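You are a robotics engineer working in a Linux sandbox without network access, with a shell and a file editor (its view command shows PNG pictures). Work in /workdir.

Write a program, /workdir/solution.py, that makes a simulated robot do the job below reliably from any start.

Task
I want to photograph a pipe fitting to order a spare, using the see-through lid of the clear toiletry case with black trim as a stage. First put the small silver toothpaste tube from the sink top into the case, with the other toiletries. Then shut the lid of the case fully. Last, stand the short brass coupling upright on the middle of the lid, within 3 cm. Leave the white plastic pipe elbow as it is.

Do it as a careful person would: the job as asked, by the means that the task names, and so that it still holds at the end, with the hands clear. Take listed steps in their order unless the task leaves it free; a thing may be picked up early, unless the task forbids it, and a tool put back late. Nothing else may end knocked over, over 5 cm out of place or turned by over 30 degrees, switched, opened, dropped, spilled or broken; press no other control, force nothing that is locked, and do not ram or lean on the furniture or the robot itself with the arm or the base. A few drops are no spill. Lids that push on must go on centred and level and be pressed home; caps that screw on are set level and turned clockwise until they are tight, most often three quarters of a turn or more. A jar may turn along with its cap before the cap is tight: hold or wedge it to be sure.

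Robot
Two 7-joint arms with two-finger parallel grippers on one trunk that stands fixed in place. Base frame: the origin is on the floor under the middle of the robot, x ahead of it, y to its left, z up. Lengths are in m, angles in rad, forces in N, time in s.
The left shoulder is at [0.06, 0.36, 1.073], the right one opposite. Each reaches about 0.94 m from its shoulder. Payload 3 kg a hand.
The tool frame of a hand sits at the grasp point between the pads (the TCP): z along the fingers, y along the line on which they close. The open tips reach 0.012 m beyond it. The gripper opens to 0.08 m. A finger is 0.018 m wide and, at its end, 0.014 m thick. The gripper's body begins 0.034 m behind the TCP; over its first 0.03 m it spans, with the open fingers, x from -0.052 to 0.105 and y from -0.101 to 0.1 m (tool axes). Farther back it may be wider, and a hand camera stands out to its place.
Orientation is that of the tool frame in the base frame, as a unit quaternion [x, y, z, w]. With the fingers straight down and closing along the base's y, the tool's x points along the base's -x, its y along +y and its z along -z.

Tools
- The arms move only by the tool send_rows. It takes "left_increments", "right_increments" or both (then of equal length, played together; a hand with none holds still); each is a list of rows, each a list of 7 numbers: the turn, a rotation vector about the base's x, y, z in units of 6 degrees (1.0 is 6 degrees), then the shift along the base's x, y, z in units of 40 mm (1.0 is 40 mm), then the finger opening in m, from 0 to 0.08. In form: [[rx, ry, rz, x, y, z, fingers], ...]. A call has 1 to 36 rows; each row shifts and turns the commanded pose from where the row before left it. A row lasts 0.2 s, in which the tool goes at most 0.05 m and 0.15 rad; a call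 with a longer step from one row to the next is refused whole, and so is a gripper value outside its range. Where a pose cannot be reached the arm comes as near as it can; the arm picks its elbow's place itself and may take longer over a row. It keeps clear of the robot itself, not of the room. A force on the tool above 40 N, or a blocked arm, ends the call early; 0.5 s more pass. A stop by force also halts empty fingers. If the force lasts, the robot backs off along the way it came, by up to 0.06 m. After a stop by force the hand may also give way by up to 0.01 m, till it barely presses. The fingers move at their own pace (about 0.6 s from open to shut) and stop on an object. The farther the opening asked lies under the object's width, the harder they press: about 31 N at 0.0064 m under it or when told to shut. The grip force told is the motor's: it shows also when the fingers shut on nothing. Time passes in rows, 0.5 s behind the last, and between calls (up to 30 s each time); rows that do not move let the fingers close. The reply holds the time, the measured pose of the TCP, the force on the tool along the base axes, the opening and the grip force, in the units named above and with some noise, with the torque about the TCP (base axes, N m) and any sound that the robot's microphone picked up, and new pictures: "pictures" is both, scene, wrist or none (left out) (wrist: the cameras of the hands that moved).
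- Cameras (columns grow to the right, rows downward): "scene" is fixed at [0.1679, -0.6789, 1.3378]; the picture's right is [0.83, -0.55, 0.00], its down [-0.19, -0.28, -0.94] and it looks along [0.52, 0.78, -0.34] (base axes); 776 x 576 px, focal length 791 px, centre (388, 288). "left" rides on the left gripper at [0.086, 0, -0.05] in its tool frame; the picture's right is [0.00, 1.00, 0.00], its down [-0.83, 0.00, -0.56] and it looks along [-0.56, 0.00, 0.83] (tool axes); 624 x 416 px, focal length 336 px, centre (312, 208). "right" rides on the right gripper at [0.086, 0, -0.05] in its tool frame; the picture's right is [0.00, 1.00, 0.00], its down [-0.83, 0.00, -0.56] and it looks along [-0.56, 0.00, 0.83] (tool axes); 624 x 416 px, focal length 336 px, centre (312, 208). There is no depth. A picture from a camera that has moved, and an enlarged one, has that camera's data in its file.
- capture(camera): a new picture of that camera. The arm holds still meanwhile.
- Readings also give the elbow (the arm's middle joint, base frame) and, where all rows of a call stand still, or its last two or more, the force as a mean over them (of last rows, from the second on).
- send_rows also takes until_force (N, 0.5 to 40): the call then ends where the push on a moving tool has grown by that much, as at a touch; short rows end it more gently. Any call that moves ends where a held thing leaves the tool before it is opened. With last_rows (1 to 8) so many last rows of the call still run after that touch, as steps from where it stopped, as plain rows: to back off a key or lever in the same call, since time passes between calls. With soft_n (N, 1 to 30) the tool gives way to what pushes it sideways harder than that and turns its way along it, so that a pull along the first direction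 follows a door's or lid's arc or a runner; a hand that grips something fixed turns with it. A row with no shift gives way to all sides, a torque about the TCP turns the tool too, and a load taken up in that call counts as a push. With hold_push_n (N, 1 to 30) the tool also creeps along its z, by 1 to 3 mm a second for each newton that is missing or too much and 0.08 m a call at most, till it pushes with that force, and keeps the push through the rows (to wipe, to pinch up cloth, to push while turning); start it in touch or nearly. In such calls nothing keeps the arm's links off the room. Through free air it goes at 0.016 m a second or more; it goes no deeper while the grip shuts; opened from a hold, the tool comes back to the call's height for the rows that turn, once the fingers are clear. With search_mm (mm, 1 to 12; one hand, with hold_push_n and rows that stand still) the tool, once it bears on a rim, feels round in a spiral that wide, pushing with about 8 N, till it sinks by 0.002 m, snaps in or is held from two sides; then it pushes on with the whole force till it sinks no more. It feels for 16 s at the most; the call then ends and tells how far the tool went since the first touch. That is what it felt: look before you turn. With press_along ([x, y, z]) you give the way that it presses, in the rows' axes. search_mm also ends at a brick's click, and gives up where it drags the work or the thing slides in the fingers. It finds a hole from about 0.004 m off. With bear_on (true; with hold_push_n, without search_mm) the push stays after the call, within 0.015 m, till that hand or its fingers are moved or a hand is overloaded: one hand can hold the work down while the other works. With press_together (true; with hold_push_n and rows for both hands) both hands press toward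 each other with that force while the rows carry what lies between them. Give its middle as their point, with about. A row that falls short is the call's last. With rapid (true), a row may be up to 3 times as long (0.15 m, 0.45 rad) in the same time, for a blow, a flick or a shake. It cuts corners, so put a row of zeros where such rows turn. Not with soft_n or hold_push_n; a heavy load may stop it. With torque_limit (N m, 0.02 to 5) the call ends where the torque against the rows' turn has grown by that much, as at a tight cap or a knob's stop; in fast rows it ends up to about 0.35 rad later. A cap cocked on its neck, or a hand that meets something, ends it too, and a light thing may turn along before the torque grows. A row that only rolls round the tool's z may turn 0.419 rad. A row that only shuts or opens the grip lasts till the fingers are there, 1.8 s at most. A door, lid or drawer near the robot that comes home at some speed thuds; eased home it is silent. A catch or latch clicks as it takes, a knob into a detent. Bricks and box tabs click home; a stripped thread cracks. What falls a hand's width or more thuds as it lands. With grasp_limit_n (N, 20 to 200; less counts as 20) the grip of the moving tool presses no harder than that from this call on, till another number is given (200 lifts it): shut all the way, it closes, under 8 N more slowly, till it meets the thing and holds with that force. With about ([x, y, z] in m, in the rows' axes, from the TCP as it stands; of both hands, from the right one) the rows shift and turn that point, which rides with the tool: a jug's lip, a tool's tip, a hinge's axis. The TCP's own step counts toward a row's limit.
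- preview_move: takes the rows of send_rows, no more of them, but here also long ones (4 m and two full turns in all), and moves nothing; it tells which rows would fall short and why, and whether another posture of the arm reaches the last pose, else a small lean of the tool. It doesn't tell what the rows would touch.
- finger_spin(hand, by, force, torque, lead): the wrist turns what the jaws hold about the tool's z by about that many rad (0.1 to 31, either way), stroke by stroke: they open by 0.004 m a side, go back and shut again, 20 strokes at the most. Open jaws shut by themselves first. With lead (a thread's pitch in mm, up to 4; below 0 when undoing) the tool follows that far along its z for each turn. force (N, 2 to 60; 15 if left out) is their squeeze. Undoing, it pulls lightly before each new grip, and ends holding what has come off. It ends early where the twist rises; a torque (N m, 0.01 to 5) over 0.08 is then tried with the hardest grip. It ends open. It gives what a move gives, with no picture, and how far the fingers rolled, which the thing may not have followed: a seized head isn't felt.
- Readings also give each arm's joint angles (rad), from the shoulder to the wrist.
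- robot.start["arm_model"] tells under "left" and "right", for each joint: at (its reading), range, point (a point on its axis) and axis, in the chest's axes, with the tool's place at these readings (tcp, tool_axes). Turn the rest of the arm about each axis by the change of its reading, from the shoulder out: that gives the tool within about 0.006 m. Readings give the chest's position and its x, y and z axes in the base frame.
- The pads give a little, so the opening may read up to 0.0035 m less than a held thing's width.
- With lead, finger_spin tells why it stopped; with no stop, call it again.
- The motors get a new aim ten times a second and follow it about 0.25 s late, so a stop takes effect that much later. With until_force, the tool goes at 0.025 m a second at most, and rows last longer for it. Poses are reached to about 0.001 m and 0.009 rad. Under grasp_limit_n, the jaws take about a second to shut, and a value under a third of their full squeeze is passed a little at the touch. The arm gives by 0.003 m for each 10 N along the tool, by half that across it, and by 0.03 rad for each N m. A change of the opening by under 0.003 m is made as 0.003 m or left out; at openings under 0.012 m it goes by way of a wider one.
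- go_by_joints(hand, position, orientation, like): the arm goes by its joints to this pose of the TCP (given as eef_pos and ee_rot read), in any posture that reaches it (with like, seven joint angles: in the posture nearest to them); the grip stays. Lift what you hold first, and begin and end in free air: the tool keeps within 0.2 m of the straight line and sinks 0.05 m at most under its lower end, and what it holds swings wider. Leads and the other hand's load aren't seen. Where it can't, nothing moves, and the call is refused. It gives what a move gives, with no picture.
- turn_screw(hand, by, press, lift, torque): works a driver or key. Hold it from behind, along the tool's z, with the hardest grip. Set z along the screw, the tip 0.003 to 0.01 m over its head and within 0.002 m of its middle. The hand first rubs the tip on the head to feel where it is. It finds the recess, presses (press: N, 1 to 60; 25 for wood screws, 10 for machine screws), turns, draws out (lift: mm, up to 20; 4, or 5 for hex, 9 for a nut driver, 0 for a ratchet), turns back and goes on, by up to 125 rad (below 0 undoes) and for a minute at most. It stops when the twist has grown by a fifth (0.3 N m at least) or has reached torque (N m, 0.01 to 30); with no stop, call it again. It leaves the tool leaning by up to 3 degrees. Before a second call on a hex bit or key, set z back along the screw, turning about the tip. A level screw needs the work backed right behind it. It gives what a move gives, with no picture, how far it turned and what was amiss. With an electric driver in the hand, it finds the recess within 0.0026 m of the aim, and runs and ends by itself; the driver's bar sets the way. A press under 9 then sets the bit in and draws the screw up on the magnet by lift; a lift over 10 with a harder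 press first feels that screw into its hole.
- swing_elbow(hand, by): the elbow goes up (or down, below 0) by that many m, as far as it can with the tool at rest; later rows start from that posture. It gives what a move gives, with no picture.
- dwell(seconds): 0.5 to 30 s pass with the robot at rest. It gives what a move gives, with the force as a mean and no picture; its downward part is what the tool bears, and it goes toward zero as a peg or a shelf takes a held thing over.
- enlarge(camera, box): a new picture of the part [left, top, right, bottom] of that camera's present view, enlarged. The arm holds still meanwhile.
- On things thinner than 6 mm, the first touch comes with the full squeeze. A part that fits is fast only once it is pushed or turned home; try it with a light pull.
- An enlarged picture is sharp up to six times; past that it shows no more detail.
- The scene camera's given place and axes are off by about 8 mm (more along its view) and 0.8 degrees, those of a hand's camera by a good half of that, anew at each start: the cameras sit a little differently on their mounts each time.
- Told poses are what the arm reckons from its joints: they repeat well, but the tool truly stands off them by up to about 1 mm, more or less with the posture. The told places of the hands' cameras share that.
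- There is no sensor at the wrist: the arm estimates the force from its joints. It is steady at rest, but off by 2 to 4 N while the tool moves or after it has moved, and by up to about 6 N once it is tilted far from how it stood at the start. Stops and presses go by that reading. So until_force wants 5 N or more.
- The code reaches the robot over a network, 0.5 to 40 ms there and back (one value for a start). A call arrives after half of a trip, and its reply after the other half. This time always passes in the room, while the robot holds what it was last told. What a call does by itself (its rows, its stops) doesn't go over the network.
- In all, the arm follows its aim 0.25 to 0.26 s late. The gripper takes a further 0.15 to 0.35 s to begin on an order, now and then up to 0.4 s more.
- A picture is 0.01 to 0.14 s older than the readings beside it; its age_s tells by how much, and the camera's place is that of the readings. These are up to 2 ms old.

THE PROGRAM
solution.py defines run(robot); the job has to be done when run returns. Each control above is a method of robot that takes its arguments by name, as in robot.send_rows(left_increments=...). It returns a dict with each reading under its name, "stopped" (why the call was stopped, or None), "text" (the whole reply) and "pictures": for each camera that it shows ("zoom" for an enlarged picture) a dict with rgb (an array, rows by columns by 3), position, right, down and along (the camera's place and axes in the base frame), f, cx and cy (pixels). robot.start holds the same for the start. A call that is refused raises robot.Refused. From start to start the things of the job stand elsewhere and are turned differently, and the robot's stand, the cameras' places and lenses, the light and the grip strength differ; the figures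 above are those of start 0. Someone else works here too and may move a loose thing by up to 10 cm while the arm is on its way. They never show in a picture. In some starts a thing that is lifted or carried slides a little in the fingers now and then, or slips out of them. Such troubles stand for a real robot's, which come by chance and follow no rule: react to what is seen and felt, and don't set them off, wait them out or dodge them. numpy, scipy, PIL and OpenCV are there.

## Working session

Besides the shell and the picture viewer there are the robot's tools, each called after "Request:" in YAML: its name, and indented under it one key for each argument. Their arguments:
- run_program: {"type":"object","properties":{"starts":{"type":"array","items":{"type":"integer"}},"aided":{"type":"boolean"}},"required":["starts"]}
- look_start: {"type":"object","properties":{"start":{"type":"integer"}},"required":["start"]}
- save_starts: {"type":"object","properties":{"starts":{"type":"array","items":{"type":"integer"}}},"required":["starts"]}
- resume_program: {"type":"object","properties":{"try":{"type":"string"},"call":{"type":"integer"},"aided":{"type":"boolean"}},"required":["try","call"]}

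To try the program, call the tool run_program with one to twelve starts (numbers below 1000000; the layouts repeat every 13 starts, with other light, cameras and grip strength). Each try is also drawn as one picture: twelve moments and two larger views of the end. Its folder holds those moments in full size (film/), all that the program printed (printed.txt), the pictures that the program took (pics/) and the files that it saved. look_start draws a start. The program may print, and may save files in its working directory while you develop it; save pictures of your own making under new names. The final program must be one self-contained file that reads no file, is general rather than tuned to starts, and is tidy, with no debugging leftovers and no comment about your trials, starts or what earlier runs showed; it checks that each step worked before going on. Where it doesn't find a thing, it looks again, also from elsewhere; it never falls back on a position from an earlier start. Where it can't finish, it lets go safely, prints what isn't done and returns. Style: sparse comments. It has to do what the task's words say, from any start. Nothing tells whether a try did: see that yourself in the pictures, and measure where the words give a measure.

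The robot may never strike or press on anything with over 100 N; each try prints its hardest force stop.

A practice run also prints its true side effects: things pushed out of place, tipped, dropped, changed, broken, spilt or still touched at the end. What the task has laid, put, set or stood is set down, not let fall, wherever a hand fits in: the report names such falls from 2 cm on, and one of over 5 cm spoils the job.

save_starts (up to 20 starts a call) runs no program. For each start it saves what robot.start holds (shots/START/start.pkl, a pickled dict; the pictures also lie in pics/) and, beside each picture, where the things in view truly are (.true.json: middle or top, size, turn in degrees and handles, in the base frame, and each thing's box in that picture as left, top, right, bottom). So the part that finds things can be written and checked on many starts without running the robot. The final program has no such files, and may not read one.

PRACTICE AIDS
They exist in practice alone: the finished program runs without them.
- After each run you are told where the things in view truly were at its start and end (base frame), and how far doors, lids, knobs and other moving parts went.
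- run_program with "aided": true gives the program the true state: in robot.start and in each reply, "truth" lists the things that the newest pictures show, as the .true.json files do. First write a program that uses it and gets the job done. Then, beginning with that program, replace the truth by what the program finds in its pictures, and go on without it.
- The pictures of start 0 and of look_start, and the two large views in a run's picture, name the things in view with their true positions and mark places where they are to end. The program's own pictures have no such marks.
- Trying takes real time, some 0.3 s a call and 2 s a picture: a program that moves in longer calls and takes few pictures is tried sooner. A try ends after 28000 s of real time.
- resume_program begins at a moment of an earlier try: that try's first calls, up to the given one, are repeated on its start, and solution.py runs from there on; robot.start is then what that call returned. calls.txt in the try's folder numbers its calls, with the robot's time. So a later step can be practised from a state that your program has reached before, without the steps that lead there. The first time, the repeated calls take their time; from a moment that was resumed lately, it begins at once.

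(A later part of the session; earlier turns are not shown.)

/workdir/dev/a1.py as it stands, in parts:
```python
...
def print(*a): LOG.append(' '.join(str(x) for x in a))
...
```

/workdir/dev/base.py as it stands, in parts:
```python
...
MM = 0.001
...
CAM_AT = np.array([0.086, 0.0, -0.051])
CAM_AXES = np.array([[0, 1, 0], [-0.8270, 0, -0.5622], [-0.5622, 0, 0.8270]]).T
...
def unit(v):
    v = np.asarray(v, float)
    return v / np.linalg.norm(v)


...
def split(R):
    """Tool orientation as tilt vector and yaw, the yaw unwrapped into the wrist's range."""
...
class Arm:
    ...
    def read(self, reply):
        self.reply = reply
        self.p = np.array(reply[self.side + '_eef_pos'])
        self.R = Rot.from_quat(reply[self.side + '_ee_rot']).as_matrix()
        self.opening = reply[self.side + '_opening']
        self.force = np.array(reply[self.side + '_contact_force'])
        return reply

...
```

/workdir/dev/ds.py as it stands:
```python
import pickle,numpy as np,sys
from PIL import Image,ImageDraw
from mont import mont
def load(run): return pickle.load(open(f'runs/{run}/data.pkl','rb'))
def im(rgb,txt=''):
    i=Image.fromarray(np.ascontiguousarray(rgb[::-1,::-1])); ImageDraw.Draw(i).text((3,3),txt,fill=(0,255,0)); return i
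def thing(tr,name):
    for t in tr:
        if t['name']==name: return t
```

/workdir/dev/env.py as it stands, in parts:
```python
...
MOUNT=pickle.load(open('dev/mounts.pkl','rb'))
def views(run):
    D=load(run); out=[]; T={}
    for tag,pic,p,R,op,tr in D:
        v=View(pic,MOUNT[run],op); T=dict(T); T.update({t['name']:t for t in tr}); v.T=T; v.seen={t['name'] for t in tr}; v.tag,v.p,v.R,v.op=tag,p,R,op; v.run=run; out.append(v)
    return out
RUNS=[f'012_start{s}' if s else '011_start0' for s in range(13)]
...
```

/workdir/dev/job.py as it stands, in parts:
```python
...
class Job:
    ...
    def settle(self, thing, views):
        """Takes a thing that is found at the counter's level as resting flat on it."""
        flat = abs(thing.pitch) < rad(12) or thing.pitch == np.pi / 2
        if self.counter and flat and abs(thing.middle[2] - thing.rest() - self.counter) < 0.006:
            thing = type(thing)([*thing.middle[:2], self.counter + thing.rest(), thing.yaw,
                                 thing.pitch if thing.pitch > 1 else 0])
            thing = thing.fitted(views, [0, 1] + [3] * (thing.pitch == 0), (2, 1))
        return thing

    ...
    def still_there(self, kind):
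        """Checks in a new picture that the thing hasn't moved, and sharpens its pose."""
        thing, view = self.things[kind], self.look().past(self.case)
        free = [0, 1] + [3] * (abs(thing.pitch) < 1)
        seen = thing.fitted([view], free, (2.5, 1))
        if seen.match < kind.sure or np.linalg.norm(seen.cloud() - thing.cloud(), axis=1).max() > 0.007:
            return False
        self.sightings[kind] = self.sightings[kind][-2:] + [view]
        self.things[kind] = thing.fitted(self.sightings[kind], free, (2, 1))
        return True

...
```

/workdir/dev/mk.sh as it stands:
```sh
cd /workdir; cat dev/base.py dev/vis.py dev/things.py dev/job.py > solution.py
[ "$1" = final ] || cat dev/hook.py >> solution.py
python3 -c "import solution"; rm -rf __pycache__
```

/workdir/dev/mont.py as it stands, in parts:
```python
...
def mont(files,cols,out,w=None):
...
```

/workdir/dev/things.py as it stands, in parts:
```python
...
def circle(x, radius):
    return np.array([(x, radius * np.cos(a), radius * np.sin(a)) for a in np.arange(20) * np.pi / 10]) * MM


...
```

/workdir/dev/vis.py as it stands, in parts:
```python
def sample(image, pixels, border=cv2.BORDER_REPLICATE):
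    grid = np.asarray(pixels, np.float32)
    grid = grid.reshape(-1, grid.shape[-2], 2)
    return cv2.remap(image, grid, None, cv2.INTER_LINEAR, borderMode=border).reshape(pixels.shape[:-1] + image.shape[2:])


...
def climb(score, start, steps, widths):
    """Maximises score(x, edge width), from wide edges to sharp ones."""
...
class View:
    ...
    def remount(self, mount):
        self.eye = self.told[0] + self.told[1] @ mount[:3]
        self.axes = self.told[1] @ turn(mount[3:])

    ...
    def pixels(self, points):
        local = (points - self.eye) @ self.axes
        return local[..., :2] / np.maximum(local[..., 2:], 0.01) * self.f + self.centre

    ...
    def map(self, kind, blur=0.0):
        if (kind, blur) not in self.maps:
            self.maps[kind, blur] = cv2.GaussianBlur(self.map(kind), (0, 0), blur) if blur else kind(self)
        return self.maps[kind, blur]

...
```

```bash
cd /workdir; sed -i 's/\[3\] \* (thing.pitch == 0)/[3] * int(thing.pitch == 0)/; s/\[3\] \* (abs(thing.pitch) < 1)/[3] * int(abs(thing.pitch) < 1)/' dev/job.py; sed -i '/far = np.sign(grip.middle/d' dev/job.py; sh dev/mk.sh; grep -n "\] \* " solution.py | head -20
```

```text
346:    return middle, place(TRIM[:, :3] + TRIM[:, 3:6]), place(TRIM[:, :3] + TRIM[:, 6:7] * [1, 0, 0]) - middle
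356:        rod = TRIM[:, 7] * MM * view.f / np.maximum(view.depth(middle), 0.03)
424:    ball = normalised(np.array([c for c in corners(*[(-1, 0, 1)] * 3) if any(c)], float)) * r
427:    return points[ConvexHull(points).vertices] * MM
553:    bodies = caps[:, None, None] - axes[:, None] * np.linspace(0.025, 0.125, 6)[:, None]
555:    tubes = [Tube([*(cap - axes[k] * 0.06), *angles[k]]) for cap, k in zip(caps, body.argmax(1))]
557:    free = [0, 1, 3] + [2] * bool(high[2] > low[2]) + [4] * (len(pitches) > 1)
565:    free = [0, 1] + [2] * bool(high[2] > low[2])
681:            thing = thing.fitted(views, [0, 1] + [3] * int(thing.pitch == 0), (2, 1))
706:        free = [0, 1] + [3] * int(abs(thing.pitch) < 1)
788:                stage -= case.axes[:, 1] * (offset @ case.axes[:, 1])
809:            lean = np.arctan2(abs(grip.axes[2, 0]), abs(grip.axes[0, 0])) * np.sign(grip.axes[2, 0] * -grip.axes[0, 0])
832:            return join(-case.axes[:, 1] * rad(22 + 26 * share), case.yaw + np.pi / 2), -10 + 2 * share
848:        R = join(-case.axes[:, 1] * rad(20), case.yaw + np.pi / 2)
852:            return case.on_lid(82, -5, -8, angle) - R[:, 2] * (0.02 + above) - behind * 0.004
893:            arm.move(arm.p - R[:, 2] * 0.06, step=0.02)
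926:                offset = -far * reach * tube.axis + tube.axes[:, 2] * (7 + 0.62 * abs(roll)) * MM
946:            away = unit(R[:, 2] * [1, 1, 0]) @ case.axes[:, 0]
```

Request:
run_program:
  starts: [3]
  aided: true

```text
start 3: the program ran to its end; ended at 111 s after 76 calls; force stops 0; side effects: none; picture: runs/014_start3/film.png
truly, at the start (base frame, m): travel toothpaste middle [0.553, 0.001, 0.855], turned 152.0 degrees; clear toiletry case middle [0.715, 0.002, 0.907], turned -77.0 degrees; clear toiletry case lid middle [0.754, 0.034, 0.993], turned to 92.3 degrees (shut 0.0, open 95.0); brass coupling middle [0.441, -0.032, 0.861], turned -137.0 degrees; soap dispenser pump middle [0.756, 0.462, 1.002], slid to -0.0 (shut 0.0, open 0.014); sink hot tap middle [0.782, 0.315, 0.927], turned to 0.0 degrees (shut 0.0, open 80.0); bathroom window middle [0.906, -0.183, 1.246], slid to 0.0 (shut 0.0, open 0.46); sink cold tap middle [0.782, 0.196, 0.927], turned to 0.0 degrees (shut 0.0, open 80.0); soap dispenser middle [0.764, 0.457, 0.919], turned -125.0 degrees; oval sponge middle [0.773, 0.381, 0.877]; palm brush middle [0.762, 0.529, 0.902], turned -90.0 degrees; air freshener can button middle [0.403, -0.507, 0.968], slid to -0.0 (shut 0.0, open 0.004); plastic pipe elbow middle [0.542, 0.514, 0.855], turned -90.0 degrees; small hairbrush middle [0.687, 0.007, 0.9], turned -78.0 degrees; artificial boxwood middle [0.411, -0.326, 0.824], turned -95.0 degrees
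truly, at the end (base frame, m): travel toothpaste middle [0.726, 0.021, 0.925], turned -86.0 degrees; clear toiletry case middle [0.722, 0.005, 0.907], turned -77.0 degrees; clear toiletry case lid middle [0.715, 0.027, 0.967], turned to -0.0 degrees (shut 0.0, open 95.0); brass coupling middle [0.711, 0.022, 0.996], turned -130.0 degrees; small hairbrush middle [0.694, 0.011, 0.9], turned -79.0 degrees; toothbrush case middle [0.726, 0.031, 0.889], turned -73.0 degrees; travel spray middle [0.695, 0.02, 0.876], turned -73.0 degrees; bathroom window middle [0.906, -0.183, 1.246], slid to 0.0 (shut 0.0, open 0.46); sink cold tap middle [0.782, 0.196, 0.927], turned to 0.0 degrees (shut 0.0, open 80.0); pop-up rod middle [0.808, 0.256, 0.926], slid to -0.0 (shut 0.0, open 0.03); shower curtain middle [0.322, 0.651, 1.049], its own corners [[0.019, 0.652, 0.171], [0.655, 0.637, 0.171], [0.63, 0.677, 1.93], [0.05, 0.717, 1.93]], 3% lying open; sink hot tap middle [0.782, 0.315, 0.927], turned to 0.0 degrees (shut 0.0, open 80.0)
truly, parts that move: clear toiletry case lid turns from 0 (shut) to 95 (open) degrees: 92.3 at the start, -0 to 92.4 on the way, -0 at the end; soap dispenser pump slides from 0 (shut) to 14 (open) mm: -0 at the start, -0 to -0 on the way, -0 at the end; sink hot tap turns from 0 (shut) to 80 (open) degrees: 0 at the start, 0 to 0 on the way, 0 at the end; bathroom window slides from 0 (shut) to 460 (open) mm: 0 at the start, 0 to 0 on the way, 0 at the end; sink cold tap turns from 0 (shut) to 80 (open) degrees: 0 at the start, 0 to 0 on the way, 0 at the end; air freshener can button slides from 0 (shut) to 4 (open) mm: -0 at the start, -0 to -0 on the way, -0 at the end; pop-up rod slides from 0 (shut) to 30 (open) mm: -0 at the start, -0 to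 -0 on the way, -0 at the end; pop-up stopper slides from 0 (shut) to 12 (open) mm: 0 at the start, 0 to 0 on the way, 0 at the end
```

```bash
cd /workdir; cut -c1-260 runs/014_start3/log.txt; cat runs/014_start3/printed.txt
```

```text
toothpaste [0.553, 0.001, 0.855] 152.0 0 | case [0.715, 0.002, 0.907] -77.0 0 | lid 92.3 [0.744, 0.029, 0.957] | coupling [0.441, -0.032, 0.861] -137.0 0
  2.1 survey                   [0.3993 0.3809 1.3198] t0 y-0 F[-0.  1.  0.] op 0.08  
  4.2 overview<find_case       [5.128e-01 6.000e-04 1.222e+00] t20 y0 F[-0. -0.  0.] op 0.08  
      pic 0 
  7.1 overview<find_case       [ 0.5944 -0.0964  1.183 ] t15 y80 F[1. 0. 1.] op 0.08  
      pic 1 
      find_case -> : case [0.7464 0.0261 0.9676] 11.8 91.0 m0.54 ERR [ 2.4 -2.9 10.6] -1.3
  9.8 case_views<survey        [ 0.6898 -0.0499  1.1257] t6 y69 F[ 0. -1.  1.] op 0.08  
      pic 2 
 12.1 case_views<survey        [0.6482 0.004  1.1305] t3 y12 F[0. 0. 0.] op 0.08  
      pic 3 
      find_case -> : case [0.7445 0.0285 0.9617] 12.7 92.0 m0.55 ERR [ 0.5 -0.5  4.7] -0.3
      spot -> True: case [0.7445 0.0285 0.9617] 12.7 92.0 m0.55 ERR [ 0.5 -0.5  4.7] -0.3; Tube [ 5.555e-01 -2.000e-04  8.609e-01] [152.   0.] m0.40 ERR [ 2.5 -1.2  5.9]
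      spot -> True: case [0.7445 0.0285 0.9617] 12.7 92.0 m0.55 ERR [ 0.5 -0.5  4.7] -0.3; Tube [ 5.555e-01 -2.000e-04  8.609e-01] [152.   0.] m0.40 ERR [ 2.5 -1.2  5.9]; Coupling [ 0.4427 -0.0326  0.8667] [ 0. 90.] m0.71 ERR [ 1.7 -0.6  5.7]
      survey -> : case [0.7445 0.0285 0.9617] 12.7 92.0 m0.55 ERR [ 0.5 -0.5  4.7] -0.3; Tube [ 5.556e-01 -1.000e-04  8.608e-01] [153.   0.] m0.40 ERR [ 2.6 -1.1  5.8]; Coupling [ 0.4428 -0.0326  0.8668] [ 0. 90.] m0.71 ERR [ 1.8 -0.6  5.8]
 17.6 pick<pack_tube           [0.5022 0.0287 0.968 ] t15 y-27 F[1. 1. 1.] op 0.0459  
      pic 4 
      still_there -> True: case [0.7445 0.0285 0.9617] 12.7 92.0 m0.55 ERR [ 0.5 -0.5  4.7] -0.3; Tube [0.5528 0.0017 0.8608] [152.   0.] m0.52 ERR [-0.2  0.7  5.8]; Coupling [ 0.4428 -0.0326  0.8668] [ 0. 90.] m0.71 ERR [ 1.8 -0.6  5.8]
 18.8 pick<pack_tube           [0.4997 0.0286 0.9077] t15 y-27 F[0. 1. 2.] op 0.0459  
      pic 5 
      still_there -> True: case [0.7445 0.0285 0.9617] 12.7 92.0 m0.55 ERR [ 0.5 -0.5  4.7] -0.3; Tube [0.5522 0.0014 0.8608] [152.   0.] m0.66 ERR [-0.8  0.4  5.8]; Coupling [ 0.4428 -0.0326  0.8668] [ 0. 90.] m0.71 ERR [ 1.8 -0.6  5.8]
 21.0 pick<pack_tube           [0.499  0.0301 0.8671] t15 y-27 F[2. 1. 2.] op 0.0459  
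 22.1 pick<pack_tube           [0.499  0.0302 0.8672] t15 y-27 F[2. 1. 2.] op 0.0211  
 23.5 carry<pack_tube          [0.5259 0.019  0.883 ] t15 y-27 F[0. 0. 1.] op 0.0211 INHAND [ 1. -1.  5.] toothpaste [0.58, -0.01, 0.871] 152.0 0 
 24.6 carry<pack_tube          [0.5264 0.0193 0.9689] t15 y-27 F[2. 1. 1.] op 0.0 INHAND [ 33.  -3. 102.] toothpaste [0.574, -0.01, 0.855] 159.0 0 stopped in row 4 (right hand): the held thing left the tool; the commanded pose is now the measured 
 25.6 carry<pack_tube          [0.5264 0.0192 1.0291] t15 y-27 F[0. 1. 1.] op 0.0  
 27.6 find<carry               [0.5148 0.0185 1.1412] t23 y0 F[0. 0. 1.] op 0.0797  
      pic 6 
 30.4 find<carry               [ 0.5256 -0.039   1.1135] t13 y71 F[1. 3. 2.] op 0.0797  
      pic 7 
      spot -> True: case [0.7445 0.0285 0.9617] 12.7 92.0 m0.55 ERR [ 0.5 -0.5  4.7] -0.3; Coupling [ 0.4428 -0.0326  0.8668] [ 0. 90.] m0.71 ERR [ 1.8 -0.6  5.8]; Tube [ 0.5757 -0.0116  0.8608] [158.   0.] m0.43 ERR [ 1.7 -1.6  5.8]
 34.7 pick<pack_tube           [0.5199 0.0096 0.9677] t15 y-22 F[-1.  0.  0.] op 0.0456  
      pic 8 
      still_there -> True: case [0.7445 0.0285 0.9617] 12.7 92.0 m0.55 ERR [ 0.5 -0.5  4.7] -0.3; Coupling [ 0.4428 -0.0326  0.8668] [ 0. 90.] m0.71 ERR [ 1.8 -0.6  5.8]; Tube [ 0.5736 -0.0103  0.8608] [159.   0.] m0.50 ERR [-0.4 -0.3  5.8]
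 35.8 pick<pack_tube           [0.518  0.0122 0.9078] t15 y-21 F[ 1. -0.  1.] op 0.0456  
      pic 9 
      still_there -> True: case [0.7445 0.0285 0.9617] 12.7 92.0 m0.55 ERR [ 0.5 -0.5  4.7] -0.3; Coupling [ 0.4428 -0.0326  0.8668] [ 0. 90.] m0.71 ERR [ 1.8 -0.6  5.8]; Tube [ 0.5734 -0.0099  0.8608] [159.   0.] m0.53 ERR [-0.6  0.1  5.8]
 38.2 pick<pack_tube           [0.518  0.0122 0.8685] t15 y-22 F[-0.  1.  3.] op 0.0456  
 39.5 pick<pack_tube           [0.518  0.0122 0.8685] t15 y-22 F[-0.  1.  3.] op 0.0211  
 40.7 carry<pack_tube          [0.5207 0.0125 0.883 ] t15 y-22 F[1. 1. 1.] op 0.0211 INHAND [ 2. -0.  6.] toothpaste [0.576, -0.01, 0.869] 159.0 0 
 47.0 carry<pack_tube          [ 0.688  -0.0379  1.0492] t40 y114 F[-1.  1.  2.] op 0.0211 INHAND [ 4.  1. 10.] toothpaste [0.69, 0.014, 1.016] -82.0 48 
      pic 10 
 50.3 carry<pack_tube          [ 0.717  -0.0302  0.9895] t41 y114 F[ 1. -0.  6.] op 0.0211 INHAND [ 4.  1. 10.] toothpaste [0.719, 0.022, 0.957] -83.0 48 | lid 92.4 [0.744, 0.029, 0.957] 
 51.9 pack_tube                [ 0.7169 -0.0301  0.9894] t41 y114 F[1. 1. 2.] op 0.0279 INHAND [ 3. 23. 34.] toothpaste [0.719, 0.018, 0.925] -85.0 0 
 53.2 pack_tube                [ 0.6838 -0.0383  1.0318] t41 y114 F[0. 0. 1.] op 0.0279  
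 55.6 case_views<find_case     [ 0.689  -0.0484  1.1196] t5 y70 F[1. 2. 1.] op 0.08  
      pic 11 
 58.0 case_views<find_case     [0.6457 0.0062 1.1246] t3 y13 F[-0. -1.  2.] op 0.08  
      pic 12 
      find_case -> : case [0.7444 0.0282 0.9608] 12.5 92.4 m0.52 ERR [ 0.4 -0.8  3.8] -0.0; Coupling [ 0.4428 -0.0326  0.8668] [ 0. 90.] m0.71 ERR [ 1.8 -0.6  5.8]
 61.5 swing_lid<shut_lid       [0.7313 0.0205 1.1029] t21 y103 F[2. 2. 1.] op 0.0353  
      pic 13 
 64.2 swing_lid<shut_lid       [0.7385 0.0215 1.0488] t22 y102 F[0. 1. 1.] op 0.0353  
 66.1 swing_lid<shut_lid       [0.7387 0.0211 1.0487] t22 y102 F[ 1. -0.  0.] op 0.0177 toothpaste [0.718, 0.018, 0.925] -86.0 0 | case [0.715, 0.002, 0.907] -78.0 0 | lid 92.2 [0.744, 0.029, 0.957] 
 71.2 swing_lid<shut_lid       [0.6712 0.0072 1.0125] t48 y103 F[-0. -1.  7.] op 0.0152 toothpaste [0.718, 0.019, 0.925] -86.0 1 | case [0.714, 0.002, 0.908] -78.0 1 | lid 38.9 [0.744, 0.029, 0.957] 
 73.2 swing_lid<shut_lid       [0.6706 0.0071 1.0123] t48 y103 F[ 2. -0.  2.] op 0.0304 toothpaste [0.718, 0.019, 0.925] -86.0 0 | case [0.714, 0.002, 0.907] -78.0 0 | lid 40.8 [0.743, 0.029, 0.957] 
 74.3 swing_lid<shut_lid       [0.6517 0.0022 1.0257] t48 y103 F[1. 2. 1.] op 0.0304  
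 75.8 press_lid<shut_lid       [0.6623 0.0044 1.0365] t19 y103 F[-1.  0.  1.] op 0.0  
      pic 14 
 79.1 press_lid<shut_lid       [0.655  0.0035 0.9762] t20 y103 F[1. 1. 2.] op 0.0 toothpaste [0.724, 0.02, 0.925] -85.0 0 | case [0.72, 0.004, 0.907] -77.0 0 | lid 2.6 [0.749, 0.031, 0.957] 
 80.0 press_lid<shut_lid       [0.6551 0.0038 0.9728] t20 y103 F[0. 1. 2.] op 0.0  
 80.8 press_lid<shut_lid       [0.6549 0.0022 0.9721] t20 y102 F[-1. -1.  3.] op 0.0 lid 2.5 [0.749, 0.031, 0.957] 
 81.7 press_lid<shut_lid       [0.656  0.0039 0.9712] t20 y103 F[-2. -1.  5.] op 0.0 toothpaste [0.725, 0.021, 0.925] -86.0 0 | case [0.721, 0.005, 0.907] -77.0 0 | lid 2.4 [0.75, 0.032, 0.957] 
 82.6 press_lid<shut_lid       [0.6561 0.0039 0.9707] t21 y103 F[-3. -1.  8.] op 0.0 lid 2.2 [0.75, 0.032, 0.957] 
 83.5 press_lid<shut_lid       [0.6564 0.0042 0.9702] t20 y102 F[-4. -1. 12.] op 0.0 lid 1.9 [0.75, 0.033, 0.957] 
 84.6 press_lid<shut_lid       [0.6566 0.0041 0.9672] t20 y103 F[-5.  0. 14.] op 0.0 toothpaste [0.725, 0.022, 0.925] -86.0 0 | case [0.722, 0.005, 0.907] -77.0 0 | lid 0.2 [0.75, 0.033, 0.957] heard: click
 85.9 press_lid<shut_lid       [ 0.6415 -0.0018  1.0056] t19 y103 F[1. 0. 2.] op 0.0 toothpaste [0.726, 0.021, 0.925] -86.0 0 | lid -0.0 [0.751, 0.032, 0.957] 
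 87.7 case_views<find_case     [ 0.6887 -0.0499  1.1179] t5 y70 F[ 1.  0. -0.] op 0.0797  
      pic 15 
 90.0 case_views<find_case     [0.6463 0.0058 1.1248] t3 y12 F[1. 0. 2.] op 0.0797  
      pic 16 
      find_case -> : case [0.7509 0.0316 0.9601] 12.6 0.3 m0.40 ERR [-0.1 -0.4  3.1] 0.3; Coupling [ 0.4428 -0.0326  0.8668] [ 0. 90.] m0.71 ERR [ 1.8 -0.6  5.8]
 92.4 pick<stand_coupling      [ 0.4092 -0.0398  0.9662] t20 y13 F[1. 0. 2.] op 0.0456  
      pic 17 
      still_there -> True: case [0.7509 0.0316 0.9601] 12.6 0.3 m0.40 ERR [-0.1 -0.4  3.1] 0.3; Coupling [ 0.439  -0.0329  0.8668] [ 0. 90.] m0.83 ERR [-2.  -0.9  5.8]
 93.4 pick<stand_coupling      [ 0.4256 -0.0354  0.9106] t20 y13 F[0. 1. 3.] op 0.0456  
      pic 18 
      still_there -> True: case [0.7509 0.0316 0.9601] 12.6 0.3 m0.40 ERR [-0.1 -0.4  3.1] 0.3; Coupling [ 0.4385 -0.0329  0.8668] [ 0. 90.] m0.81 ERR [-2.5 -0.9  5.8]
 95.8 pick<stand_coupling      [ 0.4382 -0.0326  0.8727] t20 y13 F[0. 1. 0.] op 0.0456  
 97.5 pick<stand_coupling      [ 0.4382 -0.0326  0.8728] t20 y13 F[0. 1. 0.] op 0.0217 coupling [0.441, -0.032, 0.861] -136.0 0 
101.0 carry<stand_coupling     [6.162e-01 6.000e-04 8.876e-01] t20 y13 F[-1.  1.  2.] op 0.0208 INHAND [13. -0. 17.] coupling [0.61, -0.001, 0.861] -130.0 0 
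103.5 carry<stand_coupling     [0.718  0.0247 1.022 ] t20 y13 F[-2. -1.  4.] op 0.0208 INHAND [14. -0. 16.] coupling [0.711, 0.023, 0.996] -130.0 0 
      pic 19 
104.7 carry<stand_coupling     [0.7186 0.0246 1.022 ] t20 y13 F[ 0. -0.  2.] op 0.0208 INHAND [13. -0. 16.] coupling [0.712, 0.023, 0.996] -130.0 1 stopped in row 4 (right hand): the force on the tool changed by as much as was asked; the commanded 
106.0 stand_coupling           [0.7179 0.0242 1.0223] t20 y13 F[0. 0. 1.] op 0.0459 INHAND [14. -1. 17.] coupling [0.711, 0.022, 0.996] -130.0 1 
107.3 stand_coupling           [0.6974 0.02   1.078 ] t20 y13 F[1. 2. 2.] op 0.0459  
      pic 20 
108.4 case_views<find_case     [0.652  0.0097 1.1251] t3 y13 F[ 1. -0.  2.] op 0.0797  
      pic 21 
110.8 case_views<find_case     [ 0.6954 -0.0462  1.1173] t6 y70 F[-0. -0.  1.] op 0.0797  
      pic 22 
      find_case -> : case [0.7511 0.0313 0.9595] 12.7 0.5 m0.37 ERR [ 0.1 -0.7  2.5] 0.5
```

View /workdir/runs/014_start3/film.png

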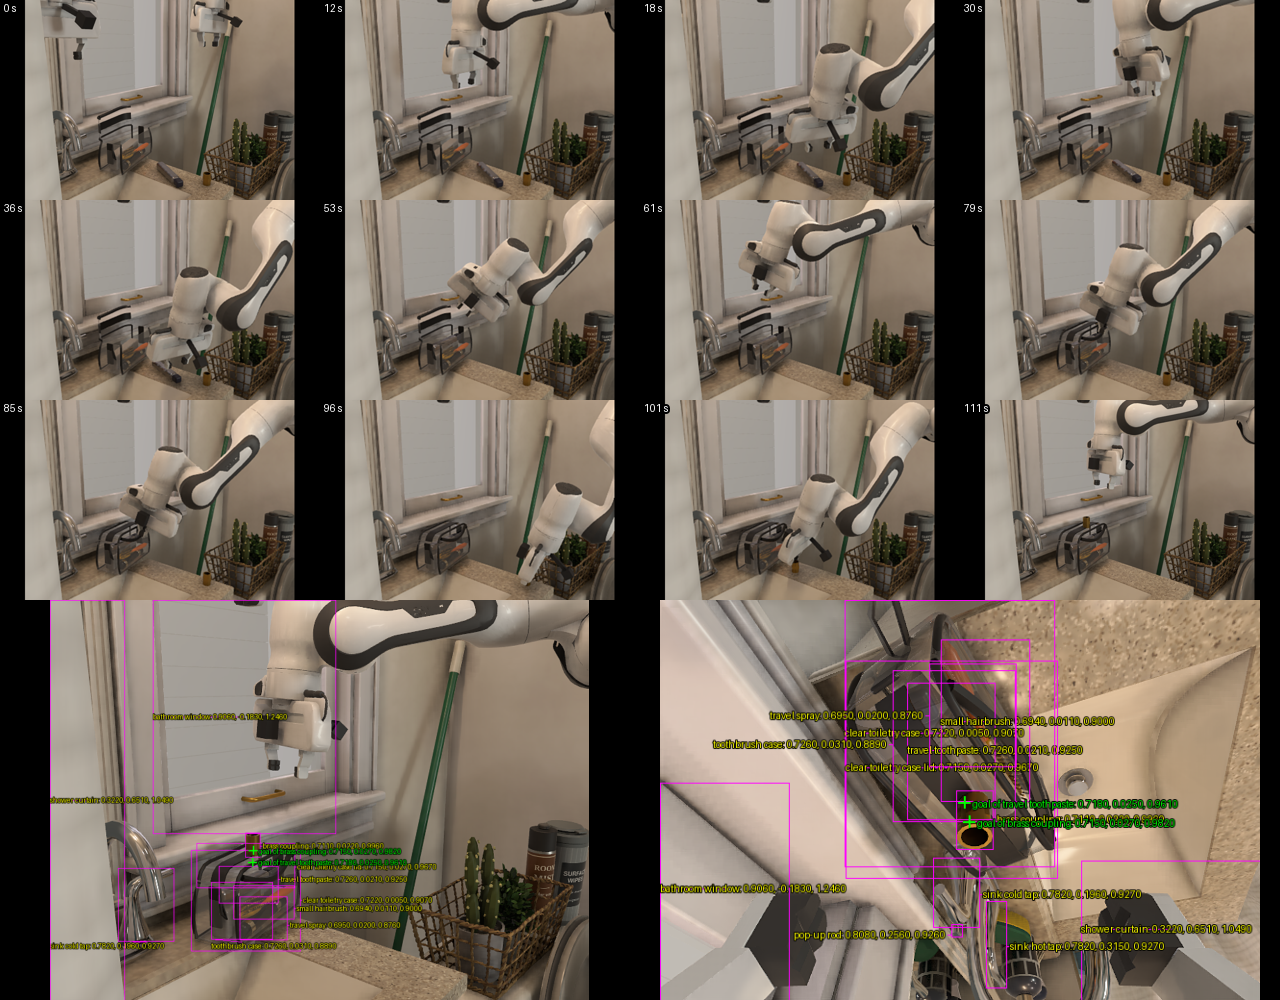

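```bash
cd /workdir; cat > /tmp/a.py <<'E'
exec(open('dev/env.py').read())
D=load('014_start3')
ims=[]
for k in (0,2,3,4,19,10):
    ims.append(Image.fromarray(D[k][1]['rgb']))
mont(ims,2,'/tmp/a.png')
print(pickle.load(open('runs/014_start3/mount.pkl','rb'))*1000, MOUNT['012_start3']*1000)
for r in RUNS: print(r,MOUNT[r]*1000, load(r)[0][1]['f'])
E
python3 /tmp/a.py; grep -l mounts.pkl dev/*.py; cat dev/t2.py | head -30
```

```text
[-1.4  8.7  5.6 -3.1  2.5  1. ] [-1.5  5.4  8.5 -5.7  2.8  2.5]
011_start0 [ 0.2 -6.1  0.3  7.3 -3.8 -3.5] 335.5
012_start1 [-0.8 -0.3  2.9  0.3  1.6  5.3] 335.5
012_start2 [ 1.6 -2.2  4.7 -4.2 -1.5  1.9] 335.5
012_start3 [-1.5  5.4  8.5 -5.7  2.8  2.5] 335.5
012_start4 [ 0.2 -3.3  3.2 -2.5 -4.2  3.8] 335.5
012_start5 [-2.3 -1.   4.9 -9.3 -9.4 -2.6] 335.5
012_start6 [-4.6 -5.4  5.3 -3.8 -2.  -2.4] 335.5
012_start7 [ 5.7 -8.1  2.4  0.1 -3.6 -3.9] 335.5
012_start8 [-0.2 -2.2 -2.2 -3.2 -2.2 -0.9] 335.5
012_start9 [ 1.5  1.1 12.8  0.4 -6.9  7.7] 335.5
012_start10 [-1.7  4.  -0.1  0.9 -0.3 -1.4] 335.5
012_start11 [ 1.7 -0.5  2.5 -0.7  1.7  3.3] 335.5
012_start12 [ 0.7  0.6  2.7 -5.6  3.3 -6.3] 335.5
dev/env.py
dev/t1.py
exec(open('dev/env.py').read())
V=views(RUNS[5])
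for v in V[:6]: print(v.tag,v.R.T@(v.told[0]-v.p)*1000, Rot.from_matrix(v.R.T@v.told[1]@CAM_AXES.T).as_rotvec()*1000)
st=1.5
us,vs,zs=np.arange(-90,22,st),np.arange(-160,115,st),np.arange(-105,8,st)
G=np.stack(np.meshgrid(us,vs,zs,indexing='ij'),-1).astype(np.float32)
As,ws,hs=np.arange(-15,100,st),np.arange(-110,110,st),np.arange(-25,36,st)
GL=np.stack(np.meshgrid(As,ws,hs,indexing='ij'),-1).astype(np.float32)
acc=[np.zeros(G.shape[:3]),np.zeros(G.shape[:3]),np.zeros(GL.shape[:3]),np.zeros(GL.shape[:3])]
for run in RUNS[:8]+RUNS[9:]:
    for v in views(run):
        if v.tag not in('survey','case','overlid','shut','overbar') : continue
        c=tcase(v); g=v.rgb.astype(np.float32).max(2); ref=np.percentile(g,75)
        dark=np.clip((0.42-g/ref)/0.12,0,1).astype(np.float32); ok=np.ones_like(dark); ok[300:]=0
        for k,P in((0,c.at(G[...,0],G[...,1],G[...,2])),(2,c.on_lid(GL[...,0],GL[...,1],GL[...,2]))):
            uv=v.pixels(P).astype(np.float32).reshape(len(P),-1,2)
            o=cv2.remap(ok,uv,None,cv2.INTER_NEAREST); acc[k]+=(cv2.remap(dark,uv,None,cv2.INTER_LINEAR)*o).reshape(acc[k].shape); acc[k+1]+=o.reshape(acc[k].shape)
pickle.dump((acc[0]/np.maximum(acc[1],5),acc[2]/np.maximum(acc[3],5),(us,vs,zs),(As,ws,hs)),open('/tmp/carve.pkl','wb'))
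```

View /tmp/a.png

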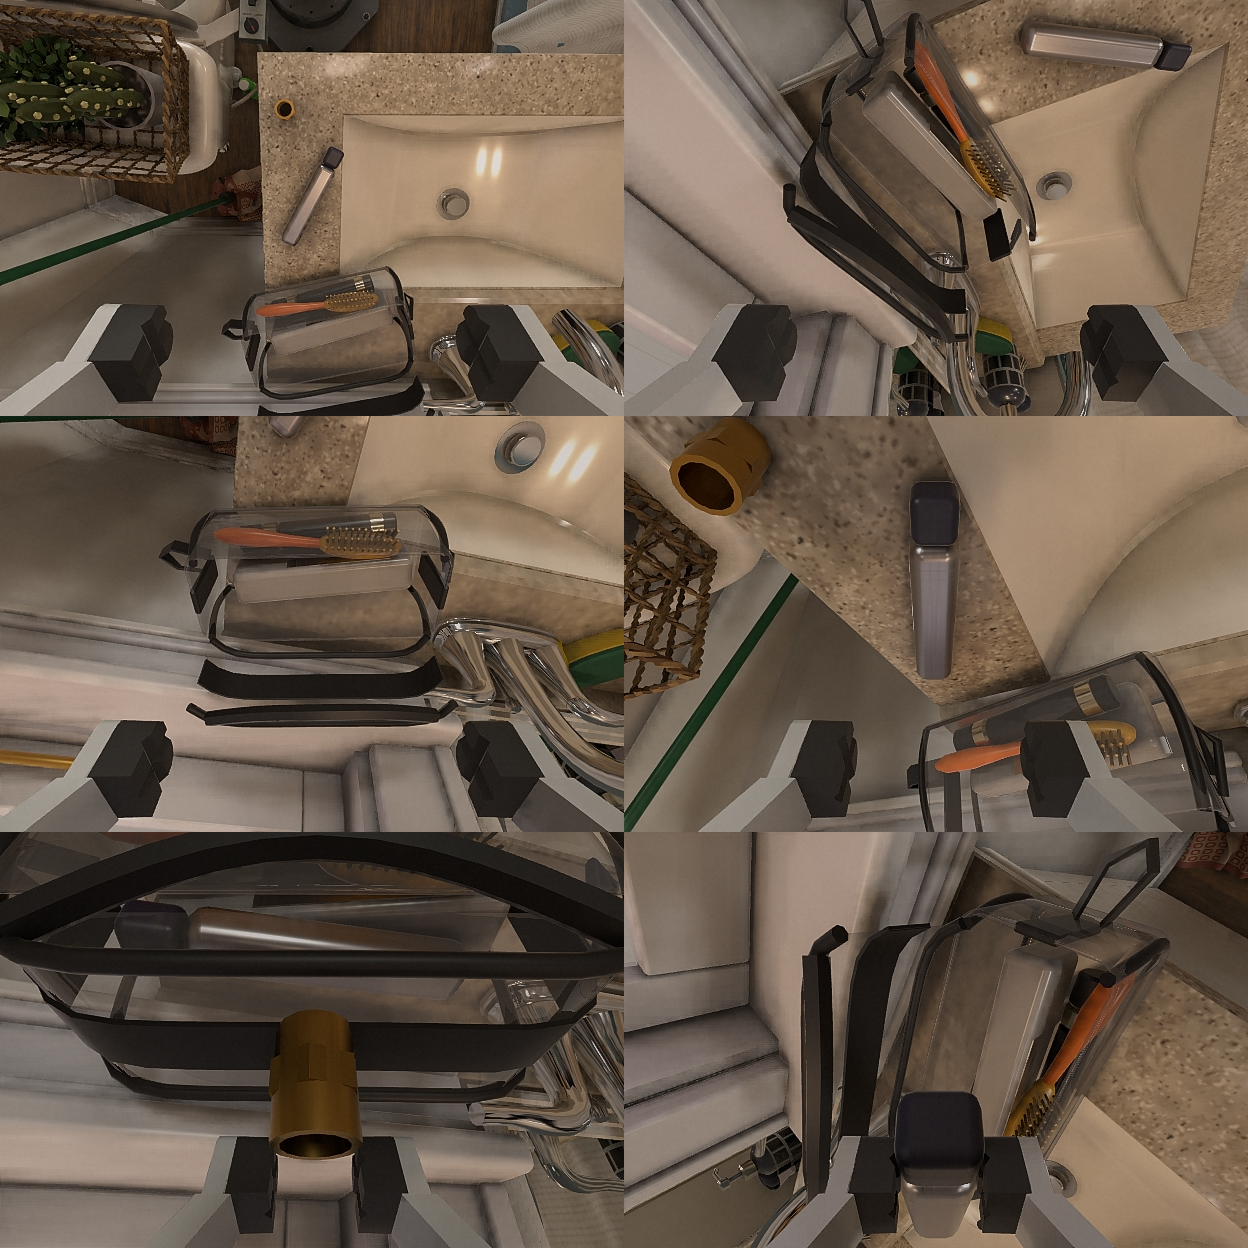

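```bash
cd /workdir; cat > /tmp/a.py <<'E'
exec(open('dev/env.py').read())
ims=[]
for run in (RUNS[1],RUNS[5],RUNS[9]):
    V=views(run)
    print([(v.tag,v.op) for v in V]) if run==RUNS[1] else 0
    for lo,hi in((0.079,0.081),(0.034,0.036)):
        S=[v for v in V if lo<v.op<hi]
        I=np.median([v.rgb for v in S],0).astype(np.float32)
        I=np.clip((I/160)**0.6*255,0,255).astype(np.uint8)
        v=S[0]; c=v.pixels(v.p+v.R@[0.009,-v.op/2-0.007,0]).round().astype(int)
        x0=c[0]-60; crop=cv2.resize(I[276:416,x0:x0+140],None,fx=4,fy=4,interpolation=cv2.INTER_CUBIC)
        for side,col in((-1,(0,255,0)),):
            P=np.array([(9,0,12),(9,8.5,12),(9,14,12),(9,0,-6),(9,14,-6),(-9,0,-6),(-9,0,12)])*MM; P[:,1]=side*(P[:,1]+v.op/2)
            for q in (v.pixels(v.p+P@v.R.T)-[x0,276]+0.5)*4-0.5: cv2.circle(crop,tuple(q.round().astype(int)),3,col,-1)
        ims.append(Image.fromarray(crop))
mont(ims[::2]+ims[1::2],3,'/tmp/a.png')
E
python3 /tmp/a.py
```

```text
[('survey', 0.08), ('survey', 0.08), ('survey', 0.08), ('above', 0.0449), ('above', 0.0449), ('above', 0.0449), ('lifted', 0.022), ('pre', 0.022), ('case', 0.0795), ('case', 0.0795), ('overlid', 0.0351), ('overbar', 0.0), ('shut', 0.08), ('shut', 0.08), ('above', 0.0499), ('lifted', 0.0217), ('overtop', 0.0217), ('placed', 0.0447), ('end', 0.0798)]
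```

View /tmp/a.png

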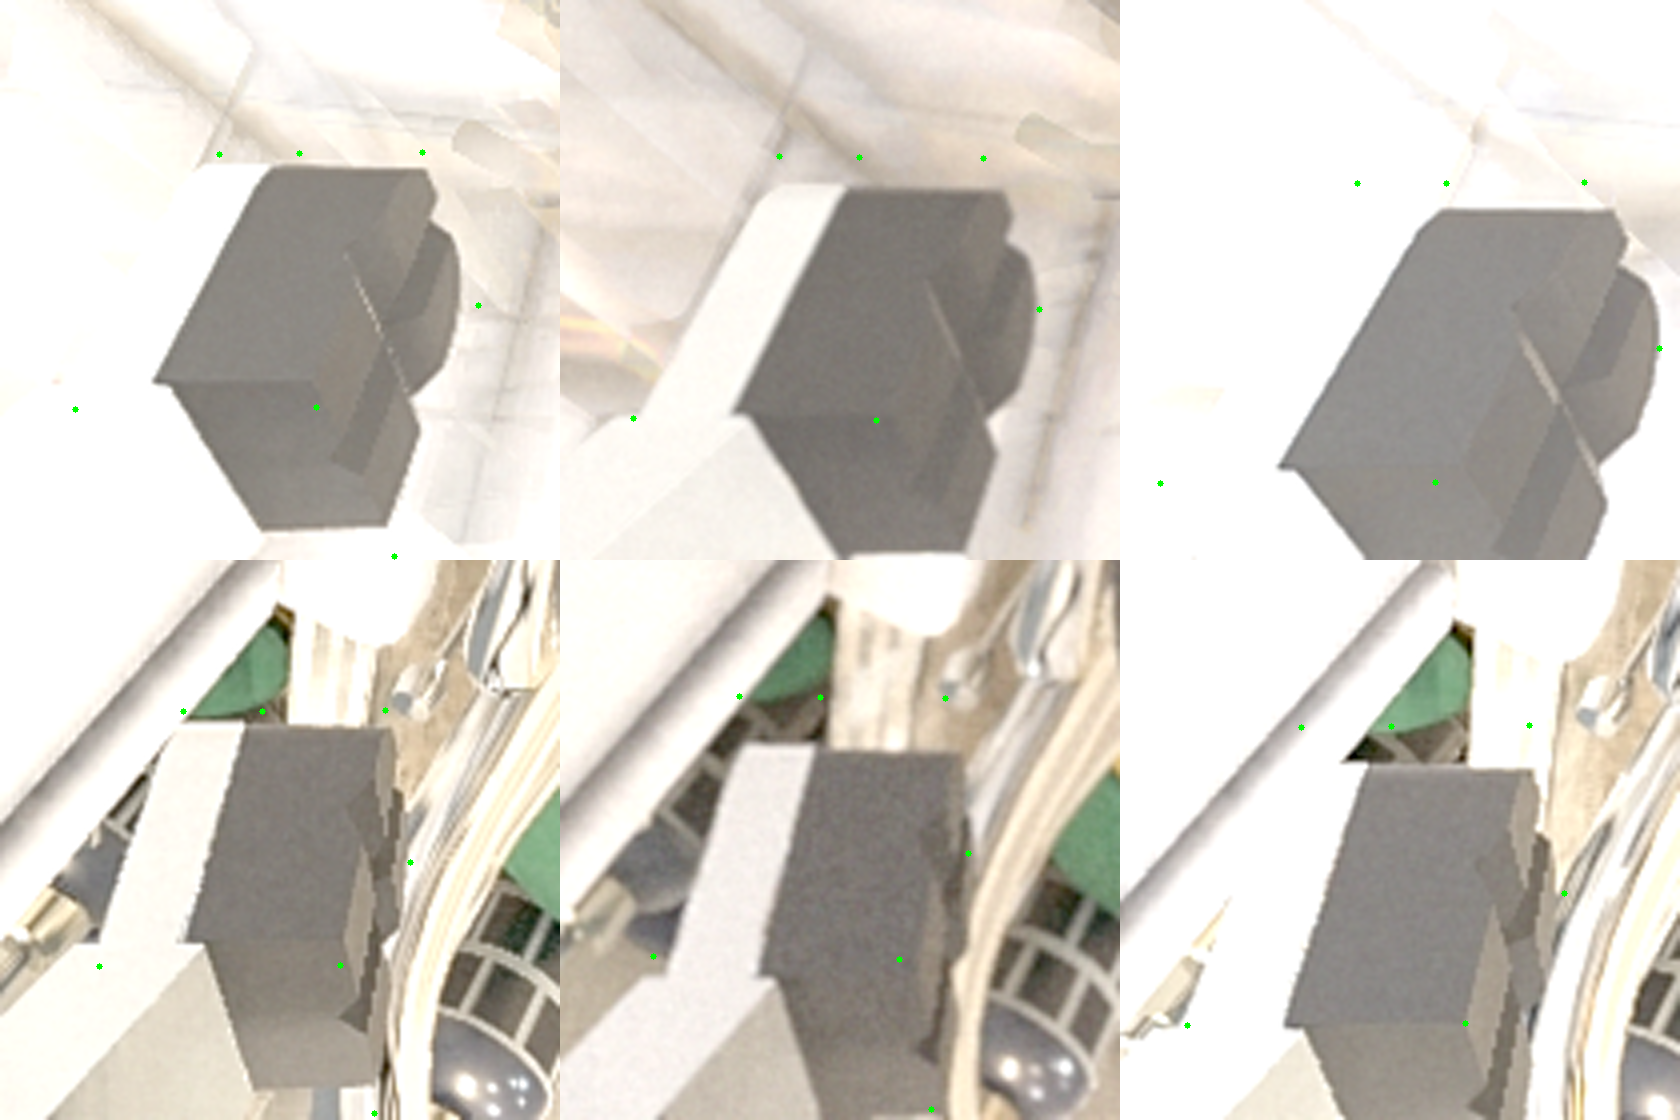

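```bash
cd /workdir; cat > dev/t9.py <<'E'
exec(open('dev/env.py').read())
def outline(m):
    # m: x,y,zfar,znear, xback, yback
    x,y,zf,zn,yb,zt=m
    return [((x,y,zf),(x,y,zn)),((x-1.5,yb,zn),(x-14,yb,zn)),((x-1,1.5,zt),(x-1,y-1.5,zt))],(x-2,5,2)
def tip_score(view,m,width):
    R=view.told[1]@CAM_AXES.T; edges,inside=outline(m); tot=0
    for side in (1,-1):
        def px(P):
            P=(np.array(P)*MM+[0,view.opening/2,0])*[1,side,1]
            return view.pixels(view.told[0]+(P-CAM_AT)@R.T)
        for e in edges:
            line=px(np.linspace(*e,12)); n=unit(line[-1]-line[0])@[[0,1],[-1,0]]
            n=n*np.sign(n@(line[0]-px(inside)))
            img=view.map(dark,0.6*width)
            step=sample(img,line-n*width)-sample(img,line+n*width)
            tot+=(step*(line[:,1]<413)).mean()
    return tot/6
def fit(V,m,mount,widths=(8,4,2,1)):
    def sc(t,w):
        for v in V: v.remount(np.r_[t,mount[3:]])
        return np.mean([tip_score(v,m,w) for v in V])
    return climb(sc,mount[:3],np.full(3,0.0004),widths)
if __name__=='__main__':
    m=np.array([8.7,10,10,-5.5,9.3,11.5])
    S={r:[v for v in views(r) if v.tag in('survey','overlid','placed')] for r in RUNS}
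    T={r:MOUNT[r].copy() for r in RUNS}
    for it in range(3):
        for r in RUNS:
            t,s=fit(S[r],m,T[r],(4,2,1) if it==0 else (1,)); T[r][:3]=t
            for v in S[r]: v.remount(T[r])
        d=np.array([(T[r]-MOUNT[r])[:3] for r in RUNS])*1000
        print(it,m,'mean tool',CAM_AXES@d.mean(0),'sd',d.std(0))
        def sc(x,w): return np.mean([tip_score(v,np.r_[m[0],x[0],m[2],m[3],x[1],x[2]],w) for r in RUNS for v in S[r]])
        x,s=climb(sc,m[[1,4,5]],np.full(3,0.3),(1,)); m[[1,4,5]]=x; print(s)
    for r,e in zip(RUNS,d): print(r,e)
    pickle.dump((m,T),open('/tmp/tip.pkl','wb'))
E
time python3 dev/t9.py
```

```text
0 [ 8.7 10.  10.  -5.5  9.3 11.5] mean tool [ 1.5 -0.1 -0.1] sd [0.5 0.7 0.9]
0.3988664150238037
1 [ 8.7 10.  10.  -5.5  9.2 11.5] mean tool [ 1.4 -0.1 -0.1] sd [0.5 0.7 0.9]
0.40874621272087097
2 [ 8.7 10.  10.  -5.5  9.1 11.4] mean tool [ 1.5 -0.1 -0. ] sd [0.5 0.6 0.7]
0.4574728012084961
011_start0 [-0.1 -1.4 -0.6]
012_start1 [ 0.1 -0.7 -1.8]
012_start2 [-0.4 -0.9 -1.4]
012_start3 [ 0.3 -1.8 -1.1]
012_start4 [ 1.   0.  -0.7]
012_start5 [-0.6 -2.2 -1.8]
012_start6 [ 0.4 -1.8  0.5]
012_start7 [-0.8 -1.4 -0. ]
012_start8 [-0.2 -1.8 -1.6]
012_start9 [-0.5 -0.8  0.2]
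012_start10 [-0.1 -1.2 -1.1]
012_start11 [-0.3 -1.2 -0.7]
012_start12 [ 0.1 -1.2 -1.3]
real	0m8.274s
user	0m8.055s
sys	0m0.364s
```

```bash
cd /workdir; cat > /tmp/a.py <<'E'
exec(open('dev/t9.py').read().split("if __name__")[0])
m,T=pickle.load(open('/tmp/tip.pkl','rb'))
ims=[]
for run in RUNS:
    v=views(run)[0]; print(run,(v.R.T@(v.told[0]-v.p)*1e4).round()/10, Rot.from_matrix(v.R.T@v.told[1]@CAM_AXES.T).as_rotvec()*1000)
for run in (RUNS[1],RUNS[5],RUNS[9]):
    V=views(run)
    for lo,hi in((0.079,0.081),(0.034,0.036)):
        v=[v for v in V if lo<v.op<hi][0]; v.remount(T[run])
        I=np.clip((v.rgb/200)**0.6*255,0,255).astype(np.uint8)
        c=v.pixels(v.p+v.R@[0.009,-v.op/2-0.007,0]).round().astype(int)
        x0=c[0]-50; crop=cv2.resize(I[296:416,x0:x0+110],None,fx=4,fy=4,interpolation=cv2.INTER_CUBIC)
        R=v.told[1]@CAM_AXES.T
        for e in outline(m)[0]:
            P=(np.linspace(*e,6)*MM+[0,v.op/2,0])*[1,-1,1]
            for q in (v.pixels(v.told[0]+(P-CAM_AT)@R.T)-[x0,296]+0.5)*4-0.5: cv2.circle(crop,tuple(q.round().astype(int)),2,(0,255,0),-1)
        ims.append(Image.fromarray(crop)); print(tip_score(v,m,1),tip_score(v,m,2))
mont(ims[::2]+ims[1::2],3,'/tmp/a.png')
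E
python3 /tmp/a.py
```

```text
011_start0 [ 85.2   0.6 -51.2] [ 0.1 -0.3 -0.9]
012_start1 [ 86.7  -0.4 -51.1] [-1.  0. -0.]
012_start2 [ 86.1  -1.2 -51.7] [-0.1  3.2 -0.6]
012_start3 [ 86.9  -0.1 -50.6] [-0.1 -0.7 -0.8]
012_start4 [ 85.8   0.2 -51.5] [-0.4  0.7 -0.4]
012_start5 [ 87.3   0.  -50.6] [-0.8 -1.9 -0.8]
012_start6 [ 86.3  -0.7 -51.1] [-0.9 -0.9  0.3]
012_start7 [ 86.9   0.9 -50.7] [-2.6 -0.4  1.4]
012_start8 [ 86.8   0.9 -50.8] [-0.6  0.4 -0.6]
012_start9 [ 86.3   0.6 -50.7] [ 0.4  1.1 -1.1]
012_start10 [ 85.5  -0.1 -51.2] [ 0.2  1.2 -0.6]
012_start11 [ 86.3   0.8 -50.8] [-1.3  1.3 -0.7]
012_start12 [ 86.5  -0.8 -51.1] [ 0.3 -0.2 -0.8]
0.40713778 0.5880472
0.55384284 0.7160444
0.39001536 0.5632334
0.51188964 0.72319394
0.3588315 0.4518293
0.22884734 0.39384255
```

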